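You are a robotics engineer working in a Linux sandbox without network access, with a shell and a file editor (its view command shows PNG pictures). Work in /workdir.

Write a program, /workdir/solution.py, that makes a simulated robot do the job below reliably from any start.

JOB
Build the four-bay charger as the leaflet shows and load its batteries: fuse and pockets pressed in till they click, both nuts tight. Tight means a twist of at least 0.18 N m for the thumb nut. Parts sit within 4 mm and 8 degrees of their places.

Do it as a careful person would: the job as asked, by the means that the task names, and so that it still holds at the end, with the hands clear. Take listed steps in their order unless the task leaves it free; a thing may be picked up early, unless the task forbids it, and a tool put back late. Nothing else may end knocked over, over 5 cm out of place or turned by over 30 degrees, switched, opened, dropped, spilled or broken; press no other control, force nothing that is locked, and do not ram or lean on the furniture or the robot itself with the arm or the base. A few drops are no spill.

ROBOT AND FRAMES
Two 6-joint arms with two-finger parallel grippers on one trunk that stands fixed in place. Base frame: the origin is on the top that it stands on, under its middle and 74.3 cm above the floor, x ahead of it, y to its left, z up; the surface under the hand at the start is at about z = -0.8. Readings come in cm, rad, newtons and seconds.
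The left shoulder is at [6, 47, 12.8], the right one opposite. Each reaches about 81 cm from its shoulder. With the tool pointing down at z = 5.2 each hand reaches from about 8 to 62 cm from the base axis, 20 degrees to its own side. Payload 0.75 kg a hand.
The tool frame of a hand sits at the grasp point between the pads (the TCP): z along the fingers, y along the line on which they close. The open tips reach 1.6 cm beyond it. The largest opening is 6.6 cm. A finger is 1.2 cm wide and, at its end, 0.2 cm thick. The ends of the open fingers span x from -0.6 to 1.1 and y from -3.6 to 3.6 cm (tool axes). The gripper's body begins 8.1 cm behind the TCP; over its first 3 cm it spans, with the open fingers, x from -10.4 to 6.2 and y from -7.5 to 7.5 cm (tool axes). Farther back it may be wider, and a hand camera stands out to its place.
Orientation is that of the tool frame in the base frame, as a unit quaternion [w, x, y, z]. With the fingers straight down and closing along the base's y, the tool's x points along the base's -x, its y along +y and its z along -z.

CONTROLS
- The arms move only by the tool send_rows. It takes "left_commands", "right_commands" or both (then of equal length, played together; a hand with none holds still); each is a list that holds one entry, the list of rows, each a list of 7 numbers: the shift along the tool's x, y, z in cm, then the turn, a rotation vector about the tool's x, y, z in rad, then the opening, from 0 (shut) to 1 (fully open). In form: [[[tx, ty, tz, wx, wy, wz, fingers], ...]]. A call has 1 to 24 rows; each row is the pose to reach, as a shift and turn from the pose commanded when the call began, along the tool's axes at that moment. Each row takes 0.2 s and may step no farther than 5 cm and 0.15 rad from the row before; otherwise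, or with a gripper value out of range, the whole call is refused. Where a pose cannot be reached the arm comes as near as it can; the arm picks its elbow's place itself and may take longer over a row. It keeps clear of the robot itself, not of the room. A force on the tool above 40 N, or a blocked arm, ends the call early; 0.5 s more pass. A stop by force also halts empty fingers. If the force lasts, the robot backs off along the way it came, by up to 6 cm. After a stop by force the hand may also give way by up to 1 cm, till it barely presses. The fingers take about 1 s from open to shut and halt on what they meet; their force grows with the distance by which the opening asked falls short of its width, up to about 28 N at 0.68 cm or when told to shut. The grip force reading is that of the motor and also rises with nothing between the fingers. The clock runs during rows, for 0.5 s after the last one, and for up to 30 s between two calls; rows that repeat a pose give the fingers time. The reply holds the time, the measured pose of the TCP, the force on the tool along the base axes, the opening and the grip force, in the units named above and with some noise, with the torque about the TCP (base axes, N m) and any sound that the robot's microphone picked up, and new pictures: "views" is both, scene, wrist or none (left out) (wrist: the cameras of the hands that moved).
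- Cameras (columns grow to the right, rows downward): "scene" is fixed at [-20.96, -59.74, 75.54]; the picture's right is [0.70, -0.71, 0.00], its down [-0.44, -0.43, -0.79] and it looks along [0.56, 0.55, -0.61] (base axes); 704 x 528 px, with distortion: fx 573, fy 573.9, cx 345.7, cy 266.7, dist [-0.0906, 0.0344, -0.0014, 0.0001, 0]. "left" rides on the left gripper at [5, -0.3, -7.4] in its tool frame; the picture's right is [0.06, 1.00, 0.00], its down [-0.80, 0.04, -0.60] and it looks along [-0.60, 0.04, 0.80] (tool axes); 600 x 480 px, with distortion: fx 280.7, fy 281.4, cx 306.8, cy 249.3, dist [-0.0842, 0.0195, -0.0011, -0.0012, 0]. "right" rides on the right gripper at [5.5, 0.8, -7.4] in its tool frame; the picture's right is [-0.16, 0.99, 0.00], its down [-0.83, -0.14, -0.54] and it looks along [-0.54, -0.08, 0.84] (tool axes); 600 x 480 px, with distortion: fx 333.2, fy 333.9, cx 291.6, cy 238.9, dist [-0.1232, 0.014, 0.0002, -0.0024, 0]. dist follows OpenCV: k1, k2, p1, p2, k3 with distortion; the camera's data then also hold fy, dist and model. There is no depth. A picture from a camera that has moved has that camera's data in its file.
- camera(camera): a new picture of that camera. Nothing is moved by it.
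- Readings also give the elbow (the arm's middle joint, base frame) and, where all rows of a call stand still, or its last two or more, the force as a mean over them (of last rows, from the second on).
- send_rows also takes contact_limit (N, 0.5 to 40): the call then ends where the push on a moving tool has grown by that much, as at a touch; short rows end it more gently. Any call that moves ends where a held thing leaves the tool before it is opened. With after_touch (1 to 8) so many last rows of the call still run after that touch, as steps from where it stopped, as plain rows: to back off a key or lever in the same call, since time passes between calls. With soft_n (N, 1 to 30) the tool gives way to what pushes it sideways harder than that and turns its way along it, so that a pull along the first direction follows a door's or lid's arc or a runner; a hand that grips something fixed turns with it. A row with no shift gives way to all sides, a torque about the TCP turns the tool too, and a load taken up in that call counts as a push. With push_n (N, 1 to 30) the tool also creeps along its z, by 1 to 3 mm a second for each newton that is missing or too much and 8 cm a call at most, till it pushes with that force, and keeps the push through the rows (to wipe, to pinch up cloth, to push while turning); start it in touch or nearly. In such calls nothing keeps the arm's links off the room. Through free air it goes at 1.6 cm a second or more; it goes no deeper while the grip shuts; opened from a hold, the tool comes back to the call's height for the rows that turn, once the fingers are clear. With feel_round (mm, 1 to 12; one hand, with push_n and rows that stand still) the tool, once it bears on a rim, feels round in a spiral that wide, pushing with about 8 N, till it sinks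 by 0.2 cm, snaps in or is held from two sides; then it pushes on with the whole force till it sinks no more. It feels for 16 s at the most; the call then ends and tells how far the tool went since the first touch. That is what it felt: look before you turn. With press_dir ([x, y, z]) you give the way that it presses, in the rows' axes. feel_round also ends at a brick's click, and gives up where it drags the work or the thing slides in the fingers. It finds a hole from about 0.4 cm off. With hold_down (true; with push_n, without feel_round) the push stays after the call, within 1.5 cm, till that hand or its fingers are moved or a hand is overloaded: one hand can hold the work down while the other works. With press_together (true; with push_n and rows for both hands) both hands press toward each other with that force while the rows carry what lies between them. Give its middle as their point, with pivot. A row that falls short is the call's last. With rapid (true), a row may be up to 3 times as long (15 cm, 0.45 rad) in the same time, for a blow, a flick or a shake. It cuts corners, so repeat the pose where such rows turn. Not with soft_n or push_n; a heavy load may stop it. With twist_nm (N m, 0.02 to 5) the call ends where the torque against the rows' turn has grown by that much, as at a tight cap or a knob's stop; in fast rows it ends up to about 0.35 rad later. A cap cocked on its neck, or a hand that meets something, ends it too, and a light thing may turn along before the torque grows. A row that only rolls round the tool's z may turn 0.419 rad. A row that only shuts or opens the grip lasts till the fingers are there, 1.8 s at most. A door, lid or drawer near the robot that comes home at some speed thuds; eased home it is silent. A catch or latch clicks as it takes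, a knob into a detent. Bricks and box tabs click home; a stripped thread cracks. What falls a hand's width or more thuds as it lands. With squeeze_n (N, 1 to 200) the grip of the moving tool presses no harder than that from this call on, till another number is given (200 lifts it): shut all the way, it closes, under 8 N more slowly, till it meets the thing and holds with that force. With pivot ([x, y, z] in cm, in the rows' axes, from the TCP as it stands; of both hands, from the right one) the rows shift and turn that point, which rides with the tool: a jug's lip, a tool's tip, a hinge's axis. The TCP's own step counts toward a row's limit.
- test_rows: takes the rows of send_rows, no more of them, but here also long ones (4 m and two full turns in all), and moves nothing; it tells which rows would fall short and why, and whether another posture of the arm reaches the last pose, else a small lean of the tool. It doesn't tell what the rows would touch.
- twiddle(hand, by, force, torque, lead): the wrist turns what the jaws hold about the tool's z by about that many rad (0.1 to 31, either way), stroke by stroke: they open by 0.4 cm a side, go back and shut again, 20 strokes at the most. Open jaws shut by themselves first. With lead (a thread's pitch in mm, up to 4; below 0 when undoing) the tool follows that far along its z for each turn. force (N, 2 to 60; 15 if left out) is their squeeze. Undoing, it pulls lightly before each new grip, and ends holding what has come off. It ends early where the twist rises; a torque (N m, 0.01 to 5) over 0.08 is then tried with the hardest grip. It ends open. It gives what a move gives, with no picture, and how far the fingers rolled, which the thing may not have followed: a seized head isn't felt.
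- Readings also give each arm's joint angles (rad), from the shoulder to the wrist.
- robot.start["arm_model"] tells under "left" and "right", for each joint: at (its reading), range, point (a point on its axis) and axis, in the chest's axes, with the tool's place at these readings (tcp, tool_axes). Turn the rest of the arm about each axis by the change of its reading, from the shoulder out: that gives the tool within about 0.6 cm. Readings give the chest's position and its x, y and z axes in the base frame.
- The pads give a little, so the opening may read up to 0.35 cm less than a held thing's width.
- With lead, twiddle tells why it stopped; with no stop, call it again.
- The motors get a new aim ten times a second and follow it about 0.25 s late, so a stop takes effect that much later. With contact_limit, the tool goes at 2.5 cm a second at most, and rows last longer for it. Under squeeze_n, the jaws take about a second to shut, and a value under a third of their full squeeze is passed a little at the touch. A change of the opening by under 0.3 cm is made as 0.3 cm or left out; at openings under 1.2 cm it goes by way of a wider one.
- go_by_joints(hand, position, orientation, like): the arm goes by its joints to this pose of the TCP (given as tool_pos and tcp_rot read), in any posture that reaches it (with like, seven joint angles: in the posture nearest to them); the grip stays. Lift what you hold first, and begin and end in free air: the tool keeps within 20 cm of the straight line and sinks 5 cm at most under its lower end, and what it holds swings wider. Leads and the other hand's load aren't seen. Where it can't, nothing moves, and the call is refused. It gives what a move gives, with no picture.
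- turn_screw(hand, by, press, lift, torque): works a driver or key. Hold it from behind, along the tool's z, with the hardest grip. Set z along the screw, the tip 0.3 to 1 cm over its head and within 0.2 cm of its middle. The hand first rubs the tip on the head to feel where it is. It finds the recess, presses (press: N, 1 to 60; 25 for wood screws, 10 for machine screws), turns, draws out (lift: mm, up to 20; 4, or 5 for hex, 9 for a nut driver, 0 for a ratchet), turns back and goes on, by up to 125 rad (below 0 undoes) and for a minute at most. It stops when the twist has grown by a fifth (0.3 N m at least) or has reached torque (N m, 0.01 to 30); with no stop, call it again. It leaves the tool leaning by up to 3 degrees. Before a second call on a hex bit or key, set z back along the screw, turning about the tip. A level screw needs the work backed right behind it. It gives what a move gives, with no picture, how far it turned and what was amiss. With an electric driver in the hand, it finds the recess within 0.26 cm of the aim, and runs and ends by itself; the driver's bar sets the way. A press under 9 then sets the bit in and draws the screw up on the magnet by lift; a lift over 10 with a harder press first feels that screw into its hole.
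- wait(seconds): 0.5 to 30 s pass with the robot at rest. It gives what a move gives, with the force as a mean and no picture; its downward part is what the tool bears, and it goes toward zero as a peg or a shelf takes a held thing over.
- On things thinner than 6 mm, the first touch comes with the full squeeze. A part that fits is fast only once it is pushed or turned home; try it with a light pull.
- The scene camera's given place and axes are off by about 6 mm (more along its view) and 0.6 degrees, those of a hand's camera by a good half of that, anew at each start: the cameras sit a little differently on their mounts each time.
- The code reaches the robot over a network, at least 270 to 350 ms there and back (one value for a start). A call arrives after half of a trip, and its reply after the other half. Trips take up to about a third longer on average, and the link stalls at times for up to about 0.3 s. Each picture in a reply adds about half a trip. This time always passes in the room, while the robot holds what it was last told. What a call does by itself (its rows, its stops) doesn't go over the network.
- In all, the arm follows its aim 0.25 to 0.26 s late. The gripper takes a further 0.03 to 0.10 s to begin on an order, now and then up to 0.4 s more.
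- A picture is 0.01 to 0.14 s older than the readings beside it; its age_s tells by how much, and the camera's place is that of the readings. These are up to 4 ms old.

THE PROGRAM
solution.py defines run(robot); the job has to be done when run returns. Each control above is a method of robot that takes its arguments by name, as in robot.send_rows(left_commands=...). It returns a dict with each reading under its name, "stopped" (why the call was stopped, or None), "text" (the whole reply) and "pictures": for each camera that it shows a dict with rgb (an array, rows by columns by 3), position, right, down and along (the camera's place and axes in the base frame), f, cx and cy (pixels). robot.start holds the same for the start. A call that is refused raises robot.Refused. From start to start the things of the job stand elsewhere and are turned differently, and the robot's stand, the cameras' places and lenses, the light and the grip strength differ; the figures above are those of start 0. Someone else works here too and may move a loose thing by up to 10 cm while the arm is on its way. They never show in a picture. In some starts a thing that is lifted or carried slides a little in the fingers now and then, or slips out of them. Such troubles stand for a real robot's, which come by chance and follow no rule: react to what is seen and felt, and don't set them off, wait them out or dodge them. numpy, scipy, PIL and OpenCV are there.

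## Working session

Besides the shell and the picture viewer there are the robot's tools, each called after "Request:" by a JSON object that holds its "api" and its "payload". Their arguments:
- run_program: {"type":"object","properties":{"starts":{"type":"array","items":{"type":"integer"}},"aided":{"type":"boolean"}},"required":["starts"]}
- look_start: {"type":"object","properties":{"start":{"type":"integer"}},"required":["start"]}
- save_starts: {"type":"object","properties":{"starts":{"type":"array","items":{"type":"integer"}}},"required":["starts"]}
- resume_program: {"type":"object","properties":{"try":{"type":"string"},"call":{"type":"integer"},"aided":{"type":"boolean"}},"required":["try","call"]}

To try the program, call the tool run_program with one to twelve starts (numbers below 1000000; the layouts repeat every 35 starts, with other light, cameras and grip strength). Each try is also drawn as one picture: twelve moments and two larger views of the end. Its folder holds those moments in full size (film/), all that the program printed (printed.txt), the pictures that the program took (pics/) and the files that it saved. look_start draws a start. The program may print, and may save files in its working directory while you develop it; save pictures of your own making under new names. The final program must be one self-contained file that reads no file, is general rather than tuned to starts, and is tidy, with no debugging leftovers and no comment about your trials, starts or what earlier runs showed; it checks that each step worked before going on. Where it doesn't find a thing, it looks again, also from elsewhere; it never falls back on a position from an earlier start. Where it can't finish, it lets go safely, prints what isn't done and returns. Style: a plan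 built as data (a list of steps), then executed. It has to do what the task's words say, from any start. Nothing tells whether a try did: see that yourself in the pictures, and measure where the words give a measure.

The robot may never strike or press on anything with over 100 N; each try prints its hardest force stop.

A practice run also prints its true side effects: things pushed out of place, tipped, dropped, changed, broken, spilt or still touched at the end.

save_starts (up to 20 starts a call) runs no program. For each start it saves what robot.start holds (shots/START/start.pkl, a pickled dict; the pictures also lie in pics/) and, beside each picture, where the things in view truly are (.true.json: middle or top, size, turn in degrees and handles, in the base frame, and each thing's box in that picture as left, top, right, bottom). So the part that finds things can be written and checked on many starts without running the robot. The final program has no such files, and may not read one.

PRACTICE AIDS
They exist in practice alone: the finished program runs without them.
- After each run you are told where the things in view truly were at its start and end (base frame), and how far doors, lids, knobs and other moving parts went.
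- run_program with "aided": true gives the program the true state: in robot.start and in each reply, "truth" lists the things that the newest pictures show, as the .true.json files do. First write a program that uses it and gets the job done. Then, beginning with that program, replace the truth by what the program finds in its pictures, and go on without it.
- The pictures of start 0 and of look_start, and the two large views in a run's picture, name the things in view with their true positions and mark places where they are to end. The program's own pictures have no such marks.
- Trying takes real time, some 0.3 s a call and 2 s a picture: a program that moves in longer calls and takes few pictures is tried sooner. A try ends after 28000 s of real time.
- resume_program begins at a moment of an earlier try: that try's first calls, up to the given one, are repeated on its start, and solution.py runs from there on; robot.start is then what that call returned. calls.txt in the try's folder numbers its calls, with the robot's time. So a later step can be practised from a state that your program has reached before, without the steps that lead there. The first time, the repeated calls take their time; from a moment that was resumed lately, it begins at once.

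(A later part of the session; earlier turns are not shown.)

```bash
cd /workdir && cat src/m_work.py src/n_run.py
```

```text
# --------------------------------------------------------------------------
# The plan, and fitting one part
# --------------------------------------------------------------------------

@dataclass(frozen=True)
class Step:
    """One part: its kind, what it goes onto, its seat there, the seat's depth, and how it is made fast."""
    kind: Kind
    base: Kind
    seat: tuple
    depth: float
    fastening: str = "lower"
    approach: float = 2.5    # cm above the rim from which it comes straight down


PLAN = [
    *(Step(CARD, CHASSIS, (*seat, PLATE), 0.97) for seat in CARD_SEATS),
    Step(SUPPLY, CHASSIS, (*SUPPLY_SEAT, PLATE), 0.76),
    Step(CAPACITOR, CHASSIS, (*CAPACITOR_SEAT, PLATE), 0.89),
    Step(FAN, CHASSIS, (*FAN_SEAT, PLATE), 0.96),
    Step(FUSE, CHASSIS, (*FUSE_SEAT, PLATE), 1.17, "press"),
    Step(COVER, CHASSIS, (0, 0, PLATE), 1.3, approach=7.5),
    *(Step(NUT, CHASSIS, (*stud, PLATE + COVER_TOP), 1.2, "screw") for stud in STUDS),
    *(Step(POCKET, COVER, (*bay, COVER_TOP - POCKET_FOOT), POCKET_FOOT, "press") for bay in BAYS),
    *(Step(PACK, COVER, (*bay, COVER_TOP - POCKET_FOOT + POCKET_FLOOR), 2.17) for bay in BAYS),
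]


class Fitting:
    """Carries out one step of the plan."""

    TRIES = 24
    UPRIGHT = 18 * DEG
    TIGHT = 0.3    # N m on a nut; the job's 0.18 and a margin for the friction in the reading
    PLAY = spread((0.1, 0.04, 0.1), (1, 2, 1))      # how a thing may sit in the fingers that have just shut on it
    SLIDE = spread((0.15, 0.01, 0.15), (0.3, 3, 0.3))     # how it may have slid there since the last look
    NUDGE = spread((0.15, 0.15, 0), (0, 0, 0.7))    # how the work may have slid on the bench

    def __init__(self, lookout, step):
        self.lookout, self.world, self.rig, self.step = lookout, lookout.world, lookout.rig, step
        self.base = self.world.chassis if step.base is CHASSIS else self.world.cover
        self.thing = self.move = self.arm = self.watcher = None
        self.shunned, self.clicks, self.work_lost = [], self.rig.clicks, False

    # ---- where things are

    @property
    def seat(self):
        return self.base.pose @ pose(np.array(self.step.seat) * self.rig.belief.size)

    @property
    def rim(self):
        return self.step.depth * self.rig.belief.size

    @property
    def target(self):
        return self.seat if self.move.final else self.move.target

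    @property
    def height(self):
        return self.thing.pose[2, 3] - self.target[2, 3]

    @property
    def foot(self):
        """The middle of the held thing's underside, in the tool's frame."""
        return self.thing.frame.local.value[:3, 3]

    @property
    def entered(self):
        offset = between(self.seat, self.thing.pose)
        return norm(offset[:2]) < 0.6 and -1 < offset[2] < self.rim - 0.17

    @property
    def seated(self):
        offset = between(self.seat, self.thing.pose)
        return norm(offset[:3]) < 0.3 and angle(self.thing.pose[:3, 2], Z) < 6 * DEG

    @property
    def loose(self):
        return [thing for thing in self.world.present(self.step.kind) if not thing.fitted]

    @property
    def steepest(self):
        """How far the fingers may lean at the seat: a nut is turned, and a started part pressed home, from above."""
        if self.step.fastening == "screw":
            return 4 * DEG
        return self.UPRIGHT if self.step.fastening == "press" and self.thing and self.entered else STEEPEST

    def above(self, height):
        """The tool's pose at which the held thing is so far above its target."""
        return shifted(self.target, height * Z) @ inverse(self.thing.frame.local.value)

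    def opening_at(self, tool):
        """The opening that leaves the fingers most room between the thing and its neighbours."""
        clutter = self.world.clutter(but=self.thing)
        openings = np.minimum(self.move.width + np.array([2.0, 1.6, 1.2, 0.9, 0.7]), FULL_OPENING)
        return max(openings, key=lambda opening: round(min(
            (opening - self.move.width) / 2, clutter.gaps(placed_balls(tool, self.arm.hand_balls(opening))).min()), 1))

    def views(self):
        return [arm.look() for arm in (self.watcher, self.arm) if arm]

    def sees(self, views, *things):
        """In how many of the views the things are found where they should be."""
        return sum(bool(self.world.sight(view, thing)) for view in views for thing in things)

    def sees_load(self, views, slid=1.0):
        for wider in (slid, 9):
            self.thing.frame.loosen(wider * self.SLIDE, self.arm.tool.pose @ pose(PINCH))
            if self.sees(views, self.thing):
                return True
        return False

    def look_at_load(self, views, slid=1.0):
        if not self.sees_load(views, slid):
            raise Trouble("it is not to be seen in the fingers")

    def look_at_work(self, views):
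        self.work_lost = not self.sees(views[::-1], self.world.work) and self.step.kind is not COVER
        if self.work_lost:
            raise Trouble("the work is not where it was")

    def look_at_both(self, slid=1.0):
        views = self.views()
        self.look_at_work(views)
        self.look_at_load(views, slid)

    def call_watcher(self):
        """Has the other hand look on from the side, from where a thing's height and lean show best."""
        arm, other, seated = self.arm, self.rig.other(self.arm), self.above(0)
        reserved = [arm.balls(arm.angles_for(tool)) + (0, 0, 0, 2)
                    for tool in (arm.tool.pose, seated, seated @ pose(-BACK_OFF * Z))]
        views = self.lookout.look_across(other, self.thing, 1, reserved)
        self.thing.frame.loosen(self.SLIDE, arm.tool.pose @ pose(PINCH))
        self.sees(views, self.world.work)
        self.watcher = other if self.sees(views, self.thing) else None

    # ---- the parts of a carry

    def grasp(self):
        arm, thing, move = self.arm, self.thing, self.move
        arm.opening = self.opening_at(thing.pose @ move.grip)
        self.lookout.go(arm, arm.angles_for(thing.pose @ move.grip @ pose(-BACK_OFF * Z)))
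        if not self.world.sight(arm.look(), thing):
            self.world.lose(thing)
            raise Trouble("it is not where it was")
        tool = thing.pose @ move.grip
        arm.glide(tool @ pose(-BACK_OFF / 2 * Z))
        self.shut_at(tool)
        self.seize()

    def shut_at(self, tool):
        arm, width = self.arm, self.move.width
        arm.glide(tool, 0.5)
        short = arm.tool.pose[2, 3] - tool[2, 3]
        if short > 0.12:
            arm.dip(PINCH, short)
        arm.set_opening(0)
        if abs(arm.width + 0.1 - width) > 0.2 + 0.06 * width:
            arm.set_opening(self.opening_at(tool))
            self.world.lose(self.thing)
            raise Trouble("the fingers did not get hold of it")

    def seize(self):
        """The fingers centre the thing and square it up; along their pads it stays as it was."""
        pinch, grip = self.arm.tool.pose @ pose(PINCH), self.move.grip @ pose(PINCH)
        offset = between(pinch, self.thing.pose @ grip) * (1, 0, 1, 0, 1, 0)
        self.thing.frame.put(self.arm.tool, pinch @ nudge(offset) @ inverse(grip), self.PLAY, pinch)
        self.arm.held = self.thing

    def lift(self):
        self.arm.glide(shifted(self.arm.tool.pose, 3 * Z), 0.5)
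        self.look_at_load(self.views())

    def set_down(self):
        arm = self.arm
        self.lookout.go(arm, arm.angles_for(self.above(3)))
        self.look_at_load(self.views())
        arm.glide(self.above(1.2), 0.5)
        arm.glide(self.above(0), 0.3)
        arm.dip(self.foot, max(self.height, 0) + 0.1)
        if self.height > 0.3:
            arm.dip(self.foot, 0.3)
        if self.height > 0.5:
            raise Trouble("something is in the way where it was to stand")
        self.release(self.rig.belief.table)
        aside = (self.thing.pose - self.target)[:3, 3] * (1, 1, 0)
        self.thing.frame.put(self.rig.belief.table, shifted(self.target, aside), RESTING)

    def insert(self):
        """Lines the thing up over its seat and brings it past the rim."""
        arm = self.arm
        self.lookout.go(arm, arm.angles_for(self.above(self.rim + self.step.approach)))
        self.look_at_both()
        self.call_watcher()

        def poise():
            return arm.poised(self.above(self.rim), self.foot, 1.0)

        arm.glide(arm.chain.tool(poise()), 0.5)
        arm.settle(poise(), self.foot, 0.08)
        self.look_at_both(0.1)
        arm.settle(poise(), self.foot, 0.04)
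        arm.dip(self.foot, max(self.height - self.rim, 0) + max(0.4, 0.28 * self.rim))
        if not self.entered:
            arm.dip(self.foot, 0.3)
        if not self.entered:
            arm.push(8, feel_round=3)
        self.world.chassis.frame.loosen(self.NUDGE)
        self.look_at_both()
        if not self.entered or angle(self.thing.pose[:3, 2], Z) > 6 * DEG:
            raise Trouble("it came down on the rim")

    def lower(self):
        self.arm.glide(self.above(-0.15), 0.3)
        if self.height > 0.2:
            self.arm.dip(self.foot, 0.4)
        if self.height > 0.2:
            self.arm.push(10, feel_round=3)
        self.thing.fast = True

    def press(self):
        """Pushes the thing in lightly; with upright fingers, on till it clicks."""
        self.arm.push(30 if angle(self.move.grip[:3, 2], -Z) < self.UPRIGHT else 12)
        self.thing.fast = self.rig.clicks > self.clicks

    def regrip(self, roll, point):
        """Takes the nut anew, with the last joint at `roll` and a point of the tool on the nut's axis."""
        arm = self.arm
        arm.set_opening(self.move.width + 1.4)
        if not arm.aim_known:
            arm.renew_aim()
        arm.roll(roll - arm.joints.true[5])
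        angles = np.append(arm.angles_for(self.seat @ self.move.grip)[:5], roll)
        self.shut_at(arm.chain.tool(angles) @ arm.tool.local.value @ pose(-point))

    def tighten(self, roll):
        """Turns the nut in small steps, past where the pads bite best on its rim; returns the highest twist."""
        arm, pivot, highest = self.arm, PINCH * X, 0.0
        self.regrip(roll, pivot)
        for _ in range(14):
            arm.play([arm.chain.solve(arm.chain.tool(arm.aim) @ pose(pivot) @ turned(0.05 * Z) @ pose(-pivot))])
            highest = max(highest, arm.twist)
            if highest > self.TIGHT:
                break
        return highest

    def screw(self):
        """Spins the nut down stroke by stroke, and tightens it where it resists."""
        arm, enough = self.arm, self.TIGHT
        self.let_be(self.base.frame)
        self.thing.frame.put(self.base.frame, self.seat, spread((0.03, 0.03, 0.3), 1))
        first, last = arm.free_rolls(arm.joints.true, self.world.clutter(arm, self.thing))
        for _ in range(int(55 / max(last - first, 0.8)) + 8):
            self.regrip(first, 0 * X)
            if arm.roll(last - first, twist_nm=0.12)["stopped"]:
                twist = self.tighten(first)
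                self.thing.fast = twist > enough
                if self.thing.fast:
                    break
                enough = max(enough - 0.04 * (twist > 0.15), 0.22)
        self.world.chassis.frame.loosen(self.NUDGE)

    def let_be(self, support):
        """From now on the thing goes with what it stands on."""
        self.thing.frame.attach(support)
        self.arm.held, self.arm.joints.load = None, 0.0

    def release(self, support):
        arm = self.arm
        self.let_be(support)
        arm.play([arm.aim_for(arm.joints.true)])
        arm.set_opening(self.opening_at(arm.tool.pose))
        arm.glide(arm.tool.pose @ pose(-BACK_OFF * Z))

    def check(self):
        """Looks whether the thing sits in its seat; in doubt, from several sides."""
        thing, views, felt = self.thing, self.views(), self.seated
        thing.frame.loosen(spread((0.07, 0.07, 0.2 if self.watcher else 0.07), 4 / thing.kind.model.radius))
        self.look_at_work(views)
        if self.sees(views, thing) < len(views) or thing.fast and not (self.seated and (felt or self.watcher)):
            self.lookout.study(thing, [self.seat, thing.pose])
        thing.fitted = thing.found and thing.fast and self.seated

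    # ---- the whole step

    def choose(self):
        """The part that is easiest to bring to the seat, and its next carry."""
        lift, loose, options = self.rim + self.step.approach, self.loose, []
        for thing in [self.thing] if self.thing in loose else loose:
            try:
                options.append((Planner(self.world, thing, self.shunned).plan(self.seat, lift, self.steepest), thing))
            except Trouble:
                continue
        if not options:
            raise Trouble("no grip brings it to its seat" if loose else "it is not to be found")
        self.move, self.thing = min(options, key=lambda option: option[0].cost)
        self.arm = self.move.arm
        if self.move.final:
            twin = inverse(self.move.target) @ self.seat
            self.thing.frame.relabel(twin)
            self.move.grip = inverse(twin) @ self.move.grip

    def carry(self):
        self.watcher = None
        self.choose()
        if not self.arm.held:
            self.grasp()
            if not (self.move.final and self.entered):
                self.lift()
        if not self.move.final:
            self.set_down()
            return
        if not self.entered:
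            self.insert()
        getattr(self, self.step.fastening)()
        self.release(self.base.frame)
        self.check()

    def put_away(self):
        self.watcher, planner = None, Planner(self.world, self.thing)
        self.move = planner.detour(np.full_like(planner.taking, np.inf))
        if np.isinf(self.move.cost):
            raise Trouble(f"there is no place to put the {self.step.kind.name} down")
        self.set_down()

    def recover(self):
        """Gets the hand clear, and finds again whatever has gone astray."""
        arm, thing = self.arm, self.thing
        if arm:
            self.shunned.append(self.move)
            if arm.held and arm.width < self.move.width - 0.45 and not self.sees_load([arm.look()]):
                self.world.lose(thing)
                arm.held = None
            arm.rise(self.world.clutter(arm, thing))
        if self.work_lost:
            self.lookout.find_work()
        if thing and not thing.found:
            self.lookout.find(thing.kind, thing.body.middle)
        elif not self.loose:
            self.lookout.find(self.step.kind)

    def run(self):
        action = self.carry
        for _ in range(self.TRIES):
            try:
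                action()
                action = self.carry
            except Trouble as trouble:
                print(f"The {self.step.kind.name}: {trouble}.")
                action = self.recover
            if self.thing and self.thing.fitted:
                return
        raise Trouble(f"the {self.step.kind.name} could not be fitted")



def tidy_up(lookout, fitting):
    """Sets down what a hand still holds, and takes both hands away."""
    for arm in sorted(lookout.rig.arms, key=lambda one: not one.held) * 3:
        try:
            if arm.held:
                fitting.put_away()
            arm.rise(lookout.world.clutter(arm))
            lookout.park(arm)
        except Trouble as trouble:
            print(f"While tidying up: {trouble}.")


def run(robot):
    lookout, fitting, done = Lookout(World(Rig(robot))), None, 0
    try:
        lookout.survey()
        for step in PLAN:
            fitting = Fitting(lookout, step)
            fitting.run()
            done += 1
        print("The charger is built and loaded.")
    except Trouble as trouble:
        print(f"Stopped: {trouble}.  Not fitted: {', '.join(step.kind.name for step in PLAN[done:])}.")
    tidy_up(lookout, fitting)
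```

```bash
cd /workdir && cat src/a_geometry.py src/b_models.py
```

```text
"""Builds the four-bay charger and loads its batteries.

The hand cameras find the parts by fitting solid models to their pictures.  One
Kalman filter holds the parts' poses and the errors of both arms.  Each step of
PLAN fetches a part, sets it down for a new grip where it has to be turned over
or is out of reach, puts it into its seat and checks that it sits there.
"""
import functools
import itertools
import math
import re
from dataclasses import dataclass, field

import cv2
import numpy as np
from scipy import ndimage
from scipy.sparse.csgraph import dijkstra
from scipy.spatial import ConvexHull
from scipy.spatial.transform import Rotation

# --------------------------------------------------------------------------
# Poses (4 x 4 matrices; lengths in cm, angles in rad)
# --------------------------------------------------------------------------

DEG, QUARTER = math.pi / 180, math.pi / 2
X, Y, Z = np.eye(3)
FACES_DOWN = [0 * X, QUARTER * X, -QUARTER * X, QUARTER * Y, -QUARTER * Y, math.pi * X]    # a turn for each side of a box


def rot(vector):
    return cv2.Rodrigues(np.asarray(vector, float))[0]


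def rotvec(matrix):
    axis = np.array([matrix[2, 1] - matrix[1, 2], matrix[0, 2] - matrix[2, 0],
                     matrix[1, 0] - matrix[0, 1]]) / 2
    sine = math.sqrt(axis @ axis)
    cosine = (matrix[0, 0] + matrix[1, 1] + matrix[2, 2] - 1) / 2
    if sine > 1e-4:
        return axis * (math.atan2(sine, cosine) / sine)
    return axis if cosine > 0 else Rotation.from_matrix(matrix[:3, :3]).as_rotvec()


def pose(place=(0, 0, 0), turn=None):
    matrix = np.eye(4)
    matrix[:3, 3] = place
    if turn is not None:
        matrix[:3, :3] = turn
    return matrix


def turned(vector):
    return pose(turn=rot(vector))


def inverse(matrix):
    back = matrix[:3, :3].T
    return pose(-back @ matrix[:3, 3], back)


def nudge(twist):
    """The pose made of a shift and a rotation vector."""
    return pose(twist[:3], rot(twist[3:6]))


def between(first, second):
    """The shift and rotation vector that lead from one pose to another, in the first one's axes."""
    step = inverse(first) @ second
    return np.concatenate([step[:3, 3], rotvec(step)])


def shifted(matrix, shift):
    return pose(shift) @ matrix


def carry(matrix, points):
    return np.asarray(points) @ matrix[:3, :3].T + matrix[:3, 3]


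def norm(vector):
    return np.sqrt(np.sum(np.square(vector), axis=-1))


def unit(vector):
    return vector / np.maximum(norm(vector), 1e-12)[..., None]


def angle(first, second):
    return math.acos(np.clip(unit(first) @ unit(second), -1, 1))


# --------------------------------------------------------------------------
# Solid models
# --------------------------------------------------------------------------

class Solid:
    """A convex piece of one colour."""

    def __init__(self, corners, colour, outlined=True):
        self.corners = np.asarray(corners, float)
        self.colour = colour
        self.outlined = outlined

    def moved(self, matrix):
        return Solid(carry(matrix, self.corners), self.colour, self.outlined)

    def faces_and_edges(self):
        hull = ConvexHull(self.corners)
        same = np.abs(hull.equations[:, None] - hull.equations[None]).max(2) < 1e-6
        firsts, face = np.unique(same.argmax(1), return_inverse=True)
        edges = [(*np.delete(hull.simplices[i], k), face[i], face[j])
                 for i, around in enumerate(hull.neighbors)
                 for k, j in enumerate(around) if face[i] < face[j]]
        return hull.equations[firsts], np.array(edges)


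class Model:
    """A set of solids, made ready for casting rays, outlining and measuring distances."""

    def __init__(self, solids):
        self.solids = solids
        shapes = [solid.faces_and_edges() for solid in solids]
        self.planes = [planes for planes, _ in shapes]
        self.corners = np.concatenate([solid.corners for solid in solids])
        self.colours = np.array([solid.colour for solid in solids], float)
        self.low, self.high = self.corners.min(0), self.corners.max(0)
        self.middle = (self.low + self.high) / 2
        self.radius = norm(self.corners - self.middle).max()
        self.lows = np.array([solid.corners.min(0) for solid in solids])
        self.highs = np.array([solid.corners.max(0) for solid in solids])
        self.middles, self.radii = (self.lows + self.highs) / 2, norm(self.highs - self.lows) / 2
        ends, sides, first = [np.zeros((0, 2), int)], [np.zeros((0, 2, 4))], 0
        for solid, (planes, edges) in zip(solids, shapes):
            if solid.outlined:
                ends.append(edges[:, :2] + first)
                sides.append(planes[edges[:, 2:]])
            first += len(solid.corners)
        self.edge_ends, self.edge_sides = np.concatenate(ends), np.concatenate(sides)
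        self.sharp = (self.edge_sides[:, 0, :3] * self.edge_sides[:, 1, :3]).sum(1) < 0.6
        counts = np.array([len(planes) for planes in self.planes])
        self.batches = []
        for members in (np.flatnonzero(counts <= 8), np.flatnonzero(counts > 8)):
            if len(members):
                padded = [np.resize(self.planes[i], (counts[members].max(), 4)) for i in members]
                self.batches.append((members, np.array(padded)))

    def cast(self, eye, rays):
        """For unit rays from one point: which hit, how far off, on what colour and normal."""
        hits = []
        for members, planes in self.batches:
            toward = self.middles[members] - eye
            along = rays @ toward.T
            ray, solid = np.nonzero(along ** 2 > norm(toward) ** 2 - self.radii[members] ** 2)
            slope = np.einsum("nfk,nk->nf", planes[solid, :, :3], rays[ray]) + 1e-12
            crossing = -(planes[..., :3] @ eye + planes[..., 3])[solid] / slope
            entering = np.where(slope < 0, crossing, -np.inf)
            face, enters = entering.argmax(1), entering.max(1)
            hit = (enters < np.where(slope > 0, crossing, np.inf).min(1)) & (enters > 0)
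            index = members[solid[hit]]
            hits.append((ray[hit], enters[hit] - 1e-6 * index, self.colours[index],
                         planes[solid[hit], face[hit], :3]))
        ray, far, colour, normal = (np.concatenate(column) for column in zip(*hits))
        order = np.lexsort((far, ray))
        nearest = order[np.diff(ray[order], prepend=-1) > 0]
        return ray[nearest], far[nearest], colour[nearest], normal[nearest]


def block(xs, ys, zs, colour, outlined=True):
    return Solid(list(itertools.product(xs, ys, zs)), colour, outlined)


def box(x, y, length, width, zs, colour, outlined=True):
    return block((x - length / 2, x + length / 2), (y - width / 2, y + width / 2), zs, colour, outlined)


def cone(x, y, rings, colour, outlined=True, sides=20):
    """A round solid through rings given as (diameter, height)."""
    turns = np.arange(sides) * 2 * math.pi / sides
    return Solid([(x + d / 2 * math.cos(a), y + d / 2 * math.sin(a), z) for d, z in rings for a in turns],
                 colour, outlined)


def rod(x, y, diameter, zs, colour, outlined=True):
    return cone(x, y, [(diameter, z) for z in zs], colour, outlined)


def loft(rings, colour, rounding=0.0):
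    """A solid through rectangles given as (length, width, height), with rounded corners."""
    turns = np.linspace(0, math.pi / 2, 3 if rounding else 1)
    return Solid([(a * (length / 2 + rounding * (math.cos(t) - 1)), b * (width / 2 + rounding * (math.sin(t) - 1)), z)
                  for length, width, z in rings for a in (-1, 1) for b in (-1, 1) for t in turns], colour)


def frame(x, y, length, width, wall, zs, colour):
    """Four walls round an opening of the given length and width."""
    return [piece for side in (-1, 1) for piece in (
        box(x + side * (length + wall) / 2, y, wall, width + 2 * wall, zs, colour),
        box(x, y + side * (width + wall) / 2, length + 2 * wall, wall, zs, colour))]


def ring(x, y, bore, diameter, zs, colour, sides=16):
    step = 2 * math.pi / sides
    return [Solid([(x + d / 2 * math.cos(a), y + d / 2 * math.sin(a), z)
                   for d in (bore, diameter) for a in (k * step, (k + 1) * step) for z in zs], colour)
            for k in range(sides)]


TABLE, METAL, BLACK, SLATE, GREY = (165, 165, 165), (190, 190, 182), (52, 54, 52), (79, 86, 92), (88, 90, 96)
GREEN, IVORY, ORANGE, BLUE, STEEL = (55, 95, 55), (185, 180, 155), (218, 126, 50), (68, 96, 147), (222, 218, 210)
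TEAL, YELLOW, WHITE, LABEL, DULL = (60, 150, 145), (188, 168, 75), (205, 200, 196), (175, 175, 165), (140, 138, 135)

PLATE, RACK_FLOOR, COVER_TOP, POCKET_FOOT, POCKET_FLOOR = 0.9, 0.6, 5.3, 0.95, 1.26
CARD_SEATS = [(-6.0 + 3.2 * k, -3.5) for k in range(4)]
FUSE_SEAT, SUPPLY_SEAT, FAN_SEAT, CAPACITOR_SEAT = (6.8, -3.5), (-2.8, 3.7), (4.0, 3.7), (6.9, 4.0)
STUDS = [(-8.8, 0.0), (8.8, 0.0)]
POSTS = list(itertools.product((-9.6, 9.6), (-6.6, 6.6)))
BAYS = list(itertools.product((-4.1, 4.1), (4.7, -4.7)))
SLOTS = (-1.5, -0.5, 0.5, 1.5)
NUT_SCALLOPS = 16


def chassis_solids():
    solids = [box(0, 0, 21, 15, (0.5, PLATE), METAL), box(0, 0, 18, 12, (0, 0.5), METAL, False)]
    for seat in CARD_SEATS:
        solids += frame(*seat, 0.85, 4.74, 0.2, (PLATE, PLATE + 0.97), BLACK)
    solids += frame(*FUSE_SEAT, 0.42, 2.26, 0.35, (PLATE, PLATE + 1.17), BLACK)
    solids.append(box(*FUSE_SEAT, 0.5, 2.3, (PLATE, PLATE + 0.02), BLACK, False))
    solids += frame(*SUPPLY_SEAT, 8.56, 4.16, 0.2, (PLATE, PLATE + 0.76), BLACK)
    solids += frame(*FAN_SEAT, 1.35, 4.15, 0.2, (PLATE, PLATE + 0.96), BLACK)
    solids += ring(*CAPACITOR_SEAT, 2.18, 2.69, (PLATE, PLATE + 0.89), BLACK)
    for stud in STUDS:
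        solids += [rod(*stud, 1.0, (PLATE, 5.9), METAL), rod(*stud, 0.48, (5.9, 7.4), METAL)]
    return solids + [box(*post, 1.0, 1.0, (PLATE, PLATE + 0.68), METAL) for post in POSTS]


def chassis_bulk():
    """Boxes as (x, y, length, width, bottom, top)."""
    return ([(0, 0, 21, 15, 0, PLATE), (*FUSE_SEAT, 1.15, 3.0, 0, 2.1), (*SUPPLY_SEAT, 9.0, 4.6, 0, 1.7),
             (*FAN_SEAT, 1.8, 4.6, 0, 1.9), (*CAPACITOR_SEAT, 2.6, 2.6, 0, 1.8)]
            + [(*seat, 1.25, 5.15, 0, 1.9) for seat in CARD_SEATS] + [(*post, 1, 1, 0, 2.1) for post in POSTS]
            + [(*stud, side, side, 0, top) for stud in STUDS for side, top in ((0.9, 5.9), (0.5, 7.4))])


def cover_solids():
    top = (COVER_TOP - 0.03, COVER_TOP)
    solids = frame(0, 0, 20.4, 14.4, 0.3, (0, COVER_TOP), SLATE)
    solids += [block((-10.5, 10.5), ys, top, SLATE) for ys in ((-7.5, -5.63), (-3.77, 3.77), (5.63, 7.5))]
    solids += [block(xs, (-7.5, 7.5), top, SLATE) for xs in ((-10.5, -7.15), (-1.05, 1.05), (7.15, 10.5))]
    solids += [rod(*stud, 0.84, (COVER_TOP - 0.02, COVER_TOP + 0.005), BLACK) for stud in STUDS]
    return solids + [loft([(7.82, 1.23, COVER_TOP), (7.82, 1.23, 7.54), (7.5, 0.9, 7.7)], BLACK),
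                     box(0, 0, 20.4, 14.4, (0, 0.01), SLATE, False)]


def card_solids():
    return [box(0, 0, 0.7, 4.6, (0, 1.15), IVORY), box(0, 0, 0.16, 4.6, (1.15, 4.0), GREEN),
            box(0, 0, 0.8, 2.2, (2.07, 3.8), BLACK)]


def supply_solids():
    holes = [box(0.7 * i, 0.8 * j - 1.2, 0.34, 0.34, (3.3, 3.405), GREY) for i in range(-5, 6) for j in range(4)]
    return [box(0, 0, 8.4, 4.0, (0, 3.4), STEEL), box(0, 0, 4.0, 4.002, (1.1, 2.6), YELLOW)] + holes


def fan_solids():
    return [box(0, 0, 1.2, 4.0, (0, 4.0), BLACK)]


def capacitor_solids():
    return [rod(0, 0, 2.0, (0, 3.44), BLUE), rod(0, 0, 1.55, (3.0, 3.5), WHITE)]


def fuse_solids():
    return [box(0, 0, 0.26, 2.1, (0, 1.18), METAL), box(0, 0, 0.84, 2.9, (1.18, 3.38), ORANGE)]


def nut_solids(bore):
    return [rod(0, 0, 2.33, (0.35, 1.6), WHITE), rod(0, 0, 1.5, (0, 0.35), WHITE, False),
            rod(0, 0, 0.63, (-0.005, 1.605), bore)]


def pocket_solids():
    return ([loft([(5.62, 1.34, 0), (6.02, 1.74, 0.2), (6.02, 1.74, 0.82)], BLACK),
             box(0, 0, 6.74, 2.27, (0.82, POCKET_FLOOR), BLACK, False)]
            + frame(0, 0, 6.12, 1.65, 0.31, (0.82, 3.43), BLACK))


def pack_solids():
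    return [loft([(5.9, 1.46, 0), (5.9, 1.46, 7.15), (5.4, 0.96, 7.4)], BLACK, 0.44),
            loft([(5.902, 1.462, 6.44), (5.902, 1.462, 6.95)], TEAL, 0.44),
            block((-2.06, 2.06), (-0.731, 0), (1.8, 6.2), LABEL)]


def rack_solids(length, width, pitch, slot, wall, height, slots=4):
    return [box(0, 0, length, width, (0, RACK_FLOOR), GREY)] + [
        piece for k in range(slots)
        for piece in frame(pitch * (k - (slots - 1) / 2), 0, *slot, wall, (RACK_FLOOR, height), GREY)]


def pack_rack_solids(filled):
    return rack_solids(17.43, 7.69, 4.6, (1.72, 6.16), 0.35, 2.2) + [
        solid.moved(pose((4.6 * slot, 0, RACK_FLOOR), rot(QUARTER * Z))) for slot in filled for solid in pack_solids()[:2]]


class Kind:
    """A sort of thing: its looks, the boxes that bound it, and the turns that leave it the same."""

    def __init__(self, name, solids, bulk=None, twins=2, mass=0.02, look=None):
        self.name, self.model, self.mass = name, Model(solids), mass
        self.look = Model(look) if look else self.model    # as it is to be expected from afar
        extent = self.model.high - self.model.low
        x, y, length, width, bottom, top = np.array(bulk or [(0, 0, *extent[:2], 0, extent[2])], float).T
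        self.middles = np.stack([x, y, (bottom + top) / 2], 1)
        self.halves = np.stack([length, width, top - bottom], 1) / 2
        self.round = twins > 4
        self.twins = [turned(Z * 2 * math.pi * k / twins) for k in range(twins)]
        steps = [np.linspace(-1, 1, int(min(side / 0.8, 7)) + 2) for side in extent]
        grid = np.array(list(itertools.product(*steps)))
        self.shell = self.model.middle + grid[np.abs(grid).max(1) == 1] * extent / 2


CHASSIS = Kind("chassis", chassis_solids(), chassis_bulk(), twins=1)
COVER = Kind("cover", cover_solids(), [(0, 0, 21, 15, 0, COVER_TOP), (0, 0, 7.8, 1.2, 0, 7.7)], mass=0.2)
CARD = Kind("card", card_solids(), [(0, 0, 0.7, 4.6, 0, 1.2), (0, 0, 0.4, 4.6, 0, 4), (0, 0, 0.8, 2.2, 0, 3.8)])
SUPPLY = Kind("power supply", supply_solids(), mass=0.1)
FAN = Kind("fan", fan_solids())
CAPACITOR = Kind("capacitor", capacitor_solids(), twins=12)
FUSE = Kind("fuse", fuse_solids(), [(0, 0, 0.4, 2.2, 0, 1.2), (0, 0, 0.9, 2.9, 1.2, 3.4)])
NUT = Kind("nut", nut_solids(DULL), twins=12, look=nut_solids(BLACK))
POCKET = Kind("pocket", pocket_solids())
PACK = Kind("pack", pack_solids(), twins=1, mass=0.08)
CARD_RACK = Kind("card rack", rack_solids(13.6, 6.32, 3.6, (0.7, 4.6), 0.45, 1.6))
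PACK_RACK = Kind("pack rack", pack_rack_solids(()), look=pack_rack_solids(SLOTS))
HOLDER = Kind("fuse holder", rack_solids(2.4, 3.9, 0, (0.5, 2.3), 0.4, 1.6, slots=1))

FULL_OPENING = 6.6
FINGER_TIP = 1.65
FINGER_OUTLINE = [(-0.21, 0, FINGER_TIP), (0.78, 0, FINGER_TIP), (-0.21, 0.16, FINGER_TIP), (0.78, 0.16, FINGER_TIP),
                  (3.0, 0.6, -5), (-2.6, 0.67, -5), (2.2, 3.1, -5), (-2.6, 3.1, -5), (-2.6, 0.8, -8), (-2.6, 3, -8)]
FINGERS = {side: Model([Solid(np.array(FINGER_OUTLINE) * (1, side, 1), BLACK, False)]) for side in (-1, 1)}


def finger_balls():
    """Balls (x, y, z, radius) that fill the finger on the tool's +y side when the grip is shut."""
    balls = []
    for back in (0.1, 0.5, 1.0, 1.7, 2.6, 3.7, 5.1, 6.7, 8.4):
        radius = min(0.08 + 0.175 * back, 1.25)
        first, last = max(-0.21 - 0.36 * back, -2.4), min(0.78 + 0.29 * back, 2.9)
        balls += [(x, 0.1 * back + radius, FINGER_TIP - back, radius)
                  for x in np.linspace(first + 0.7 * radius, last - 0.7 * radius, 3)]
    return np.array(balls)


FINGER_BALLS = finger_balls()
PALM_BALLS = np.array([(0, y, -8.7, 2.2) for y in (-5.7, -2.9, 0, 2.9, 5.7)]
                      + [(-1.5, 0, -11.2, 3.3), (-5.5, 0, -11.5, 2.6), (-8.2, -1, -11.9, 2.8), (-8.2, 1, -11.9, 2.8),
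                         (3.3, 0, -9.0, 1.8)])
# The robot's own feet as boxes (x, y, length, width, bottom, top): about a shoulder, and about the trunk.
ARM_FOOT = [(-5.0, 0, 31, 21, -1, 1.0), (0, 0, 14, 14, 0, 9), (0, 0, 10, 10, 0, 15), (-12, 0, 14, 11, 0, 6)]
TRUNK = [(0, 0, 10, 7, -1, 4), (0, 0, 7, 10, -1, 4), (-1, 0, 8, 7, 0, 13), (-8, 0, 14, 6, 0, 30), (-20, 0, 26, 14, 0, 90)]
```

```bash
cd /workdir && cat src/c_vision.py src/d_chain.py
```

```text
# --------------------------------------------------------------------------
# Fitting a model to a picture
# --------------------------------------------------------------------------

@dataclass
class Body:
    """A model at a pose and a size."""
    model: Model
    pose: np.ndarray
    size: float = 1.0

    def seen_from(self, viewpoint):
        return Body(self.model, inverse(viewpoint) @ self.pose, self.size)

    def changed(self, step):
        return Body(self.model, self.pose @ nudge(step), self.size + step[6])

    def points(self, local):
        return carry(self.pose, np.asarray(local) * self.size)

    @property
    def middle(self):
        return self.points(self.model.middle)

    @property
    def radius(self):
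        return self.model.radius * self.size


def tones(colours):
    """Lightness and two hues of colours given as multiples of the table's."""
    red, green, blue = np.moveaxis(colours, -1, 0)
    light = (red + green + blue) / 3
    return np.stack([1.6 * (light - 1) / (light + 1), 2 * (red - green) / (light + 0.3),
                     (red + green - 2 * blue) / (light + 0.3)], -1).astype(np.float32)


class Picture:
    """One camera picture with its lens."""

    def __init__(self, data):
        self.raw = np.ascontiguousarray(data["rgb"], np.uint8)
        self.focal = np.array([data["f"], data.get("fy", data["f"])], float)
        self.centre = np.array([data["cx"], data["cy"]], float)
        self.lens = np.array(data.get("dist", np.zeros(5)), float)
        self.extent = np.array(self.raw.shape[1::-1])
        left, _, right = np.linalg.svd(np.array([data["right"], data["down"], data["along"]], float).T)
        self.read_pose = pose(data["position"], left @ right)
        self.up, self.white = self.read_pose[2, :3], np.array(TABLE, float)

    def project(self, points):
        depth = np.maximum(points[..., 2], 1e-3)
        x, y = points[..., 0] / depth, points[..., 1] / depth
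        k1, k2, p1, p2, k3 = self.lens
        r2 = np.minimum(x * x + y * y, 3.0)
        radial = 1 + r2 * (k1 + r2 * (k2 + r2 * k3)) + 2 * (p1 * np.clip(y, -2, 2) + p2 * np.clip(x, -2, 2))
        return np.stack([x * radial + p2 * r2, y * radial + p1 * r2], -1) * self.focal + self.centre

    def slopes(self, points):
        """How the points' pixels move with the points: n x 2 x 3."""
        moved = self.project(points[:, None] + 1e-3 * np.eye(3)) - self.project(points)[:, None]
        return moved.transpose(0, 2, 1) * 1e3

    def rays(self, pixels):
        pixels = np.asarray(pixels, float)
        rays = np.concatenate([(pixels - self.centre) / self.focal, np.ones_like(pixels[..., :1])], -1)
        for _ in range(12):
            rays[..., :2] += (pixels - self.project(rays)) / self.focal
        return unit(rays)

    def holds(self, pixels, margin=3):
        return ((pixels >= margin) & (pixels <= self.extent - 1 - margin)).all(-1)

    def colours(self, pixels, blur=0.7):
        flat = np.asarray(pixels, np.float32).reshape(-1, 2)
        grid = np.resize(flat, (len(flat) // 256 + 1, 256, 2))
        found = cv2.remap(smoothed(self, blur), grid, None, cv2.INTER_LINEAR, borderMode=cv2.BORDER_REPLICATE)
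        return found.reshape(-1, 3)[:len(flat)].reshape(*np.shape(pixels)[:-1], 3)

    def tones(self, pixels, blur=0.7):
        return tones(self.colours(pixels, blur) / self.white)


def smoothed(picture, blur):
    return cv2.GaussianBlur(picture.raw.astype(np.float32), (0, 0), blur)


def cast(bodies, rays, up=Z):
    """Distance, colour, normal and body number of what unit rays from the origin meet first."""
    far, owner = np.full(len(rays), 1e3), np.full(len(rays), -1)
    colour, normal = np.tile(np.array(TABLE, float), (len(rays), 1)), np.zeros((len(rays), 3))
    for number, body in enumerate(bodies):
        middle, axes = body.middle, body.pose[:3, :3]
        beyond = middle @ middle - body.radius ** 2
        near = np.flatnonzero(rays @ middle > math.sqrt(beyond)) if beyond > 0 else np.arange(len(rays))
        if len(near):
            ray, hit_far, hit_colour, hit_normal = body.model.cast(
                -body.pose[:3, 3] @ axes / body.size, rays[near] @ axes)
            first = hit_far * body.size < far[near[ray]]
            ray = near[ray[first]]
            far[ray], normal[ray], owner[ray] = hit_far[first] * body.size, hit_normal[first] @ axes.T, number
            colour[ray] = hit_colour[first] * (0.68 + 0.32 * np.maximum(normal[ray] @ up, 0))[:, None]
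    return far, colour, normal, owner


def contrast(first, second):
    """The step from one colour to another, much the same in any light."""
    return (second - first) / ((first + second).mean(-1, keepdims=True) / 2 + 25) / math.sqrt(3)


def motions(body, points, slopes):
    """How the pixels of points on a body move with its shift, turn and size: n x 2 x 7."""
    local, shift = (points - body.pose[:3, 3]) @ body.pose[:3, :3], slopes @ body.pose[:3, :3]
    return np.concatenate([shift, np.cross(local[:, None], shift), shift @ local[:, :, None] / body.size], 2)


class Surface:
    """Points on those faces of a body that a picture should show, with their tones."""

    def __init__(self, picture, body, others, most=900):
        pixels = picture.project(body.points(body.model.corners))
        pixels = np.random.default_rng(0).uniform(pixels.min(0), pixels.max(0), (900, 2))
        rays = picture.rays(pixels)
        far, colours, _, owner = cast([body], rays, picture.up)
        shown = np.flatnonzero((owner == 0) & picture.holds(pixels) & (cast(others, rays)[0] > far))
        self.picture, self.share, shown = picture, len(shown) / max((owner == 0).sum(), 1), shown[:most]
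        self.pixel, self.wanted, points = pixels[shown], tones(colours[shown] / TABLE), rays[shown] * far[shown, None]
        self.motion = motions(body, points, picture.slopes(points))

    def match(self, changes=np.zeros(7), blur=0.7):
        """How well (0 to 1) the picture has these tones, for one change of the body or for many."""
        found = self.picture.tones(self.pixel + np.einsum("nij,...j->...ni", self.motion, changes), blur)
        hue, miss = norm(self.wanted[:, 1:]), self.wanted - found
        misses = (miss[..., 0] / 0.45) ** 2 + (norm(miss[..., 1:]) / (0.12 + 0.45 * hue)) ** 2
        return np.exp(-0.5 * misses) @ (0.2 + hue) / ((0.2 + hue).sum() + 1e-9)


class Outline:
    """Points on those edges of a body that a picture should show."""

    def __init__(self, picture, body, others, most=500):
        model, axes = body.model, body.pose[:3, :3]
        eye = -body.pose[:3, 3] @ axes / body.size
        facing = model.edge_sides[..., :3] @ eye + model.edge_sides[..., 3] > 0
        edges = np.flatnonzero(np.where(model.sharp, facing.any(1), facing.sum(1) == 1))
        ends = body.points(model.corners[model.edge_ends[edges]])
        lengths = norm(unit(ends[:, 0]) - unit(ends[:, 1])) * picture.focal[0]
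        marks = np.arange(0.5, lengths.sum(), max(1.5, lengths.sum() / (12 * most)))
        which = np.searchsorted(np.cumsum(lengths), marks)
        share = (np.cumsum(lengths)[which] - marks) / lengths[which]
        course = ends[which, 1] - ends[which, 0]
        self.edge, self.share, self.course = edges[which], share, unit(course)
        self.point = ends[which, 0] + share[:, None] * course
        self.pixel = picture.project(self.point)
        shown = np.flatnonzero(picture.holds(self.pixel) & (self.point[:, 2] > 1))
        self.keep(shown[::len(shown) // (2 * most) + 1])
        self.slope = picture.slopes(self.point)
        along = unit(np.einsum("nij,nj->ni", self.slope, self.course))
        self.across = along[:, ::-1] * (1, -1)
        self.judge(body, others, picture.up)
        self.motion = motions(body, self.point, self.slope)
        self.pull = np.einsum("ni,nij->nj", self.across, self.motion)

    def __len__(self):
        return len(self.point)

    def keep(self, chosen):
        for name, values in vars(self).items():
            setattr(self, name, values[chosen])

    def judge(self, body, others, up):
        """Drops hidden points and seams, and notes the colour step to expect at the rest."""
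        aside = np.zeros_like(self.point)
        aside[:, :2] = np.linalg.solve(self.slope[:, :, :2], self.across[:, :, None])[..., 0]
        probes = self.point + np.array([-2.5, -0.1, 0.1, 2.5])[:, None, None] * aside
        far, colour, normal, owner = (found.reshape(4, len(self), *found.shape[1:])
                                      for found in cast([body, *others], unit(probes).reshape(-1, 3), up))
        distance = norm(self.point)
        step = contrast(colour[1], colour[2])
        self.clear = (norm(step) > 0.45) | (norm(step - step.mean(1, keepdims=True)) > 0.3)
        self.step = np.where(self.clear[:, None], unit(step), unit(np.ones(3)))
        self.usual = np.where(self.clear, 0.25 * np.minimum(norm(step), 1), 0.08)
        shown = (far[1:3].min(0) > distance - 0.12) & (owner[1:3] == 0).any(0)
        shown &= ~((owner > 0) & (far < distance - 1.0)).any(0)
        folded = ((normal[1] * normal[2]).sum(1) < 0.7) | (np.abs(far[1] - far[2]) > 0.3)
        beside = np.stack([contrast(colour[0], colour[1]), contrast(colour[2], colour[3])])
        rival = np.where(self.clear, (beside * self.step).sum(2), norm(beside)).max(0) > 0.4
        self.keep(shown & ~rival & (self.clear | folded | (norm(step) > 0.2)))

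    def strength(self, steps):
        """How much colour steps (points x any x 3) look like the expected edges, from 0 to 1."""
        size = np.einsum("nmk,nk->nm", steps, self.step.astype(steps.dtype))
        size = np.where(self.clear[:, None], np.maximum(size, 0), size) ** 2
        return size / (size + self.usual[:, None] ** 2)

    @property
    def worth(self):
        return np.where(self.clear, 1.0, 0.4)

    def peaks(self, picture, reach):
        """Offsets and strengths of the picture's edges along each point's normal."""
        offsets = np.arange(-reach - 1.5, reach + 1.6, 0.5)
        line = picture.colours(self.pixel[:, None] + offsets[:, None] * self.across[:, None])
        rise = np.abs(np.einsum("nmk,nk->nm", line[:, 4:] - line[:, :-4], self.step))
        before, here, after = rise[:, :-2], rise[:, 1:-1], rise[:, 2:]
        top = (here > before) & (here >= after)
        fine = 0.25 * (after - before) / np.maximum(2 * here - before - after, 1e-6)
        strength = self.strength(contrast(line[:, :-6], line[:, 6:]))
        return offsets[3:-3] + np.where(top, fine, 0), np.where(top, strength, 0)


@dataclass
class Fit:
    """A fitted body, what the picture tells of its pose and size, and how well it matches."""
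    body: Body
    information: np.ndarray
    gradient: np.ndarray
    match: float
    points: int
    strain: float

    def told(self, guess, slack):
        """Information and gradient at the guess, if the fit itself may be off by `slack`."""
        change = np.append(between(guess.pose, self.body.pose), self.body.size - guess.size)
        weaken = np.linalg.inv(np.eye(7) + self.information @ slack)
        return weaken @ self.information, weaken @ (self.gradient + self.information @ change)


def square_root(covariance):
    values, vectors = np.linalg.eigh(covariance)
    return vectors * np.sqrt(np.maximum(values, 1e-12))


def distinct(changes, scores, scale, count):
    """The best changes that lie apart by more than 1, once multiplied by `scale`."""
    changes, chosen = changes[np.argsort(-scores)], []
    while len(changes) and len(chosen) < count:
        chosen.append(changes[0])
        changes = changes[norm((changes - changes[0]) @ scale) > 1]
    return np.array(chosen)


def search(picture, outline, surface, root):
    """Looks over the whole uncertainty for changes that lay the outline on the picture's edges, the best first."""
    motion = outline.motion @ root
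    values, vectors = np.linalg.eigh((outline.pull @ root).T @ (outline.pull @ root) / len(outline))
    reach = np.sqrt(np.maximum(values, 1e-9))
    widest = min(2.0 ** round(math.log2(max(reach[-1] / 3, 1))), 4.0)
    random = np.random.default_rng(0)
    count = int(np.clip(25 * np.prod(np.maximum(1.6 * reach / widest, 1)), 100, 2500))
    tries = (random.normal(size=(count, 7)) * random.uniform(0.3, 1.5, (count, 1)) * (reach > 0.4 * widest)) @ vectors.T
    for blur in [blur for blur in (4.0, 2.0, 2.0, 1.0, 1.0) if blur <= widest]:
        pixels = (outline.pixel[:, None] + (motion @ tries.T).transpose(0, 2, 1)).astype(np.float32)
        aside = (1.2 * blur * outline.across[:, None]).astype(np.float32)
        steps = contrast(picture.colours(pixels - aside, blur), picture.colours(pixels + aside, blur))
        scores = outline.worth @ outline.strength(steps / 2) / outline.worth.sum() - 0.004 * norm(tries) ** 2
        scores += 0.6 * surface.match(tries @ root.T, blur)
        best = distinct(tries, scores, vectors * reach / (1 + 0.5 * blur), 10)
        scatter = np.where(reach > 0.2 * blur, np.minimum(0.6 * blur / reach, 0.6), 0)
        tries = np.repeat(best, 30, 0)
        tries = np.concatenate([best, tries + (random.normal(size=tries.shape) * scatter) @ vectors.T])
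    return best


def refine(picture, guess, root, change, others, most):
    """Draws the outline of the changed guess onto the nearest edges."""
    for widths in ((2.5, 2.5, 1.8, 1.8, 1.2), (1.5, 1.2, 1.0, 1.0), (1.0, 0.8, 0.8)):
        start, outline = change, Outline(picture, guess.changed(root @ change), others, most)
        if len(outline) < 8:
            return Fit(guess, np.zeros((7, 7)), np.zeros(7), 0.0, 0, 0.0)
        offsets, strengths = outline.peaks(picture, 2 * widths[0] + 1)
        pull, rows = outline.pull @ root, np.arange(len(outline))
        trust = outline.worth / (0.35 + 0.1 * np.bincount(outline.edge)[outline.edge])
        for width in widths:
            support = strengths * np.exp(-0.5 * ((offsets - (pull @ (change - start))[:, None]) / width) ** 2)
            best = support.argmax(1)
            offset, weight = offsets[rows, best], support[rows, best] * trust / width ** 2
            change = start + np.linalg.solve((pull.T * weight) @ pull + np.eye(7), pull.T @ (weight * offset) - start)
    miss = offset - pull @ (change - start)
    match = outline.worth @ (strengths[rows, best] * np.exp(-0.5 * (miss / 1.2) ** 2)) / outline.worth.sum()
    return Fit(guess.changed(root @ change), (outline.pull.T * weight) @ outline.pull,
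               outline.pull.T @ (weight * miss), float(match), len(outline), float(norm(change)))


def fit(picture, guess, covariance, others=(), most=500, rivals=0):
    """Fits a body (in the camera's frame) to the picture, given the uncertainty of its pose and size."""
    root, starts = square_root(covariance), [np.zeros(7)]
    outline = Outline(picture, guess, others, 150)
    if len(outline) >= 8 and np.mean(norm(outline.pull @ root)) > 1.2:
        found = search(picture, outline, Surface(picture, guess, others, 80), root)
        starts = [found[0], *starts, *found[1:]][:1 + rivals]
    return max((refine(picture, guess, root, start, others, most) for start in starts),
               key=lambda result: result.match - 0.006 * result.strain ** 2)


# --------------------------------------------------------------------------
# Arm kinematics
# --------------------------------------------------------------------------

def spins(axis, angles):
    """Rotation matrices about a coordinate axis, one for each angle."""
    first, second = (axis + 1) % 3, (axis + 2) % 3
    matrices = np.zeros((*np.shape(angles), 3, 3))
    matrices[..., axis, axis] = 1
    matrices[..., first, first] = matrices[..., second, second] = np.cos(angles)
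    matrices[..., second, first] = np.sin(angles)
    matrices[..., first, second] = -np.sin(angles)
    return matrices


class Chain:
    """One arm: waist, shoulder, elbow, forearm roll, wrist bend and wrist roll.  Works on batches."""

    MOVING = [0, 1, 3, 4, 5, 6]

    def __init__(self, description, chest):
        points, axes, at, limits = (np.array(description[key])[self.MOVING]
                                    for key in ("point", "axis", "at", "range"))
        upper, fore, hand = points[2] - points[1], points[4] - points[2], description["tcp"] - points[4]
        self.shoulder = points[1] + chest
        self.upper, self.fore, self.hand = norm(upper), norm(fore), norm(hand)
        self.signs = np.sign([axes[0] @ Z, 1, 1, axes[3] @ fore, 1, axes[5] @ hand])
        self.crook = math.atan2(np.cross(Z, upper) @ axes[1], upper[2]) - at[1]
        self.low, self.high = limits[:, 0] + 0.03, limits[:, 1] - 0.03
        self.low[2], self.low[4] = self.crook + 0.2, 0.25

    def links(self, q):
        """Elbow, wrist, axes of the forearm, axes after its roll, and the tool's pose."""
        waist = spins(2, q[..., 0])
        elbow = self.shoulder + self.upper * (waist @ spins(1, q[..., 1] + self.crook))[..., 2]
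        fore = waist @ spins(1, q[..., 1] + q[..., 2])
        wrist = elbow + self.fore * fore[..., 2]
        rolled = fore @ spins(2, q[..., 3])
        tool = np.zeros((*q.shape[:-1], 4, 4))
        tool[..., :3, :3] = rolled @ spins(1, q[..., 4]) @ spins(2, q[..., 5])
        tool[..., :3, 3], tool[..., 3, 3] = wrist + self.hand * tool[..., :3, 2], 1
        return elbow, wrist, fore, rolled, tool

    def tool(self, q):
        return self.links(q)[-1]

    def solve(self, tool):
        """Joint angles for tool poses; out of reach, the arm is stretched."""
        wrist = tool[..., :3, 3] - self.hand * tool[..., :3, 2] - self.shoulder
        bend = np.arccos(np.clip((norm(wrist) ** 2 - self.upper ** 2 - self.fore ** 2)
                                 / (2 * self.upper * self.fore), -1, 1))
        waist = np.arctan2(wrist[..., 1], wrist[..., 0])
        lean = (np.arctan2(norm(wrist[..., :2]), wrist[..., 2])
                - np.arctan2(self.fore * np.sin(bend), self.upper + self.fore * np.cos(bend)))
        rest = np.swapaxes(spins(2, waist) @ spins(1, lean + bend), -1, -2) @ tool[..., :3, :3]
        return np.stack([waist, lean - self.crook, bend + self.crook,
                         np.arctan2(rest[..., 1, 2], rest[..., 0, 2]), np.arccos(np.clip(rest[..., 2, 2], -1, 1)),
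                         np.arctan2(rest[..., 2, 1], -rest[..., 2, 0])], -1)

    def room(self, q):
        """How far the joints are from their limits."""
        return np.minimum(q - self.low, self.high - q).min(-1)

    def axes(self, q):
        """A point on each joint's axis, the axes, and the tool's pose."""
        elbow, wrist, fore, rolled, tool = self.links(q)
        return (np.array([self.shoulder, self.shoulder, elbow, wrist, wrist, wrist]),
                np.array([Z, fore[:, 1], fore[:, 1], fore[:, 2], rolled[:, 1], tool[:3, 2]]), tool)

    def jacobian(self, q):
        """The tool's shift and turn, in its own axes, for a turn of each joint."""
        points, axes, tool = self.axes(q)
        return np.hstack([np.cross(axes, tool[:3, 3] - points) @ tool[:3, :3], axes @ tool[:3, :3]]).T

    def torques(self, q, load):
        """Rough torques (N m) of the arm's weight and a load (kg) about the joints."""
        points, axes, tool = self.axes(q)
        masses = np.array([0.0, 0.8, 0.3, 0.4, 0.7, load])
        middles = np.array([points[0], 0.3 * points[1] + 0.7 * points[2], 0.65 * points[2] + 0.35 * points[3],
                            0.15 * points[2] + 0.85 * points[3], carry(tool, -9.5 * Z), tool[:3, 3]])
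        levers = (np.cross(Z, middles[None] - points[:, None]) * axes[:, None]).sum(2)
        return np.triu(levers) @ masses * 0.0981
```

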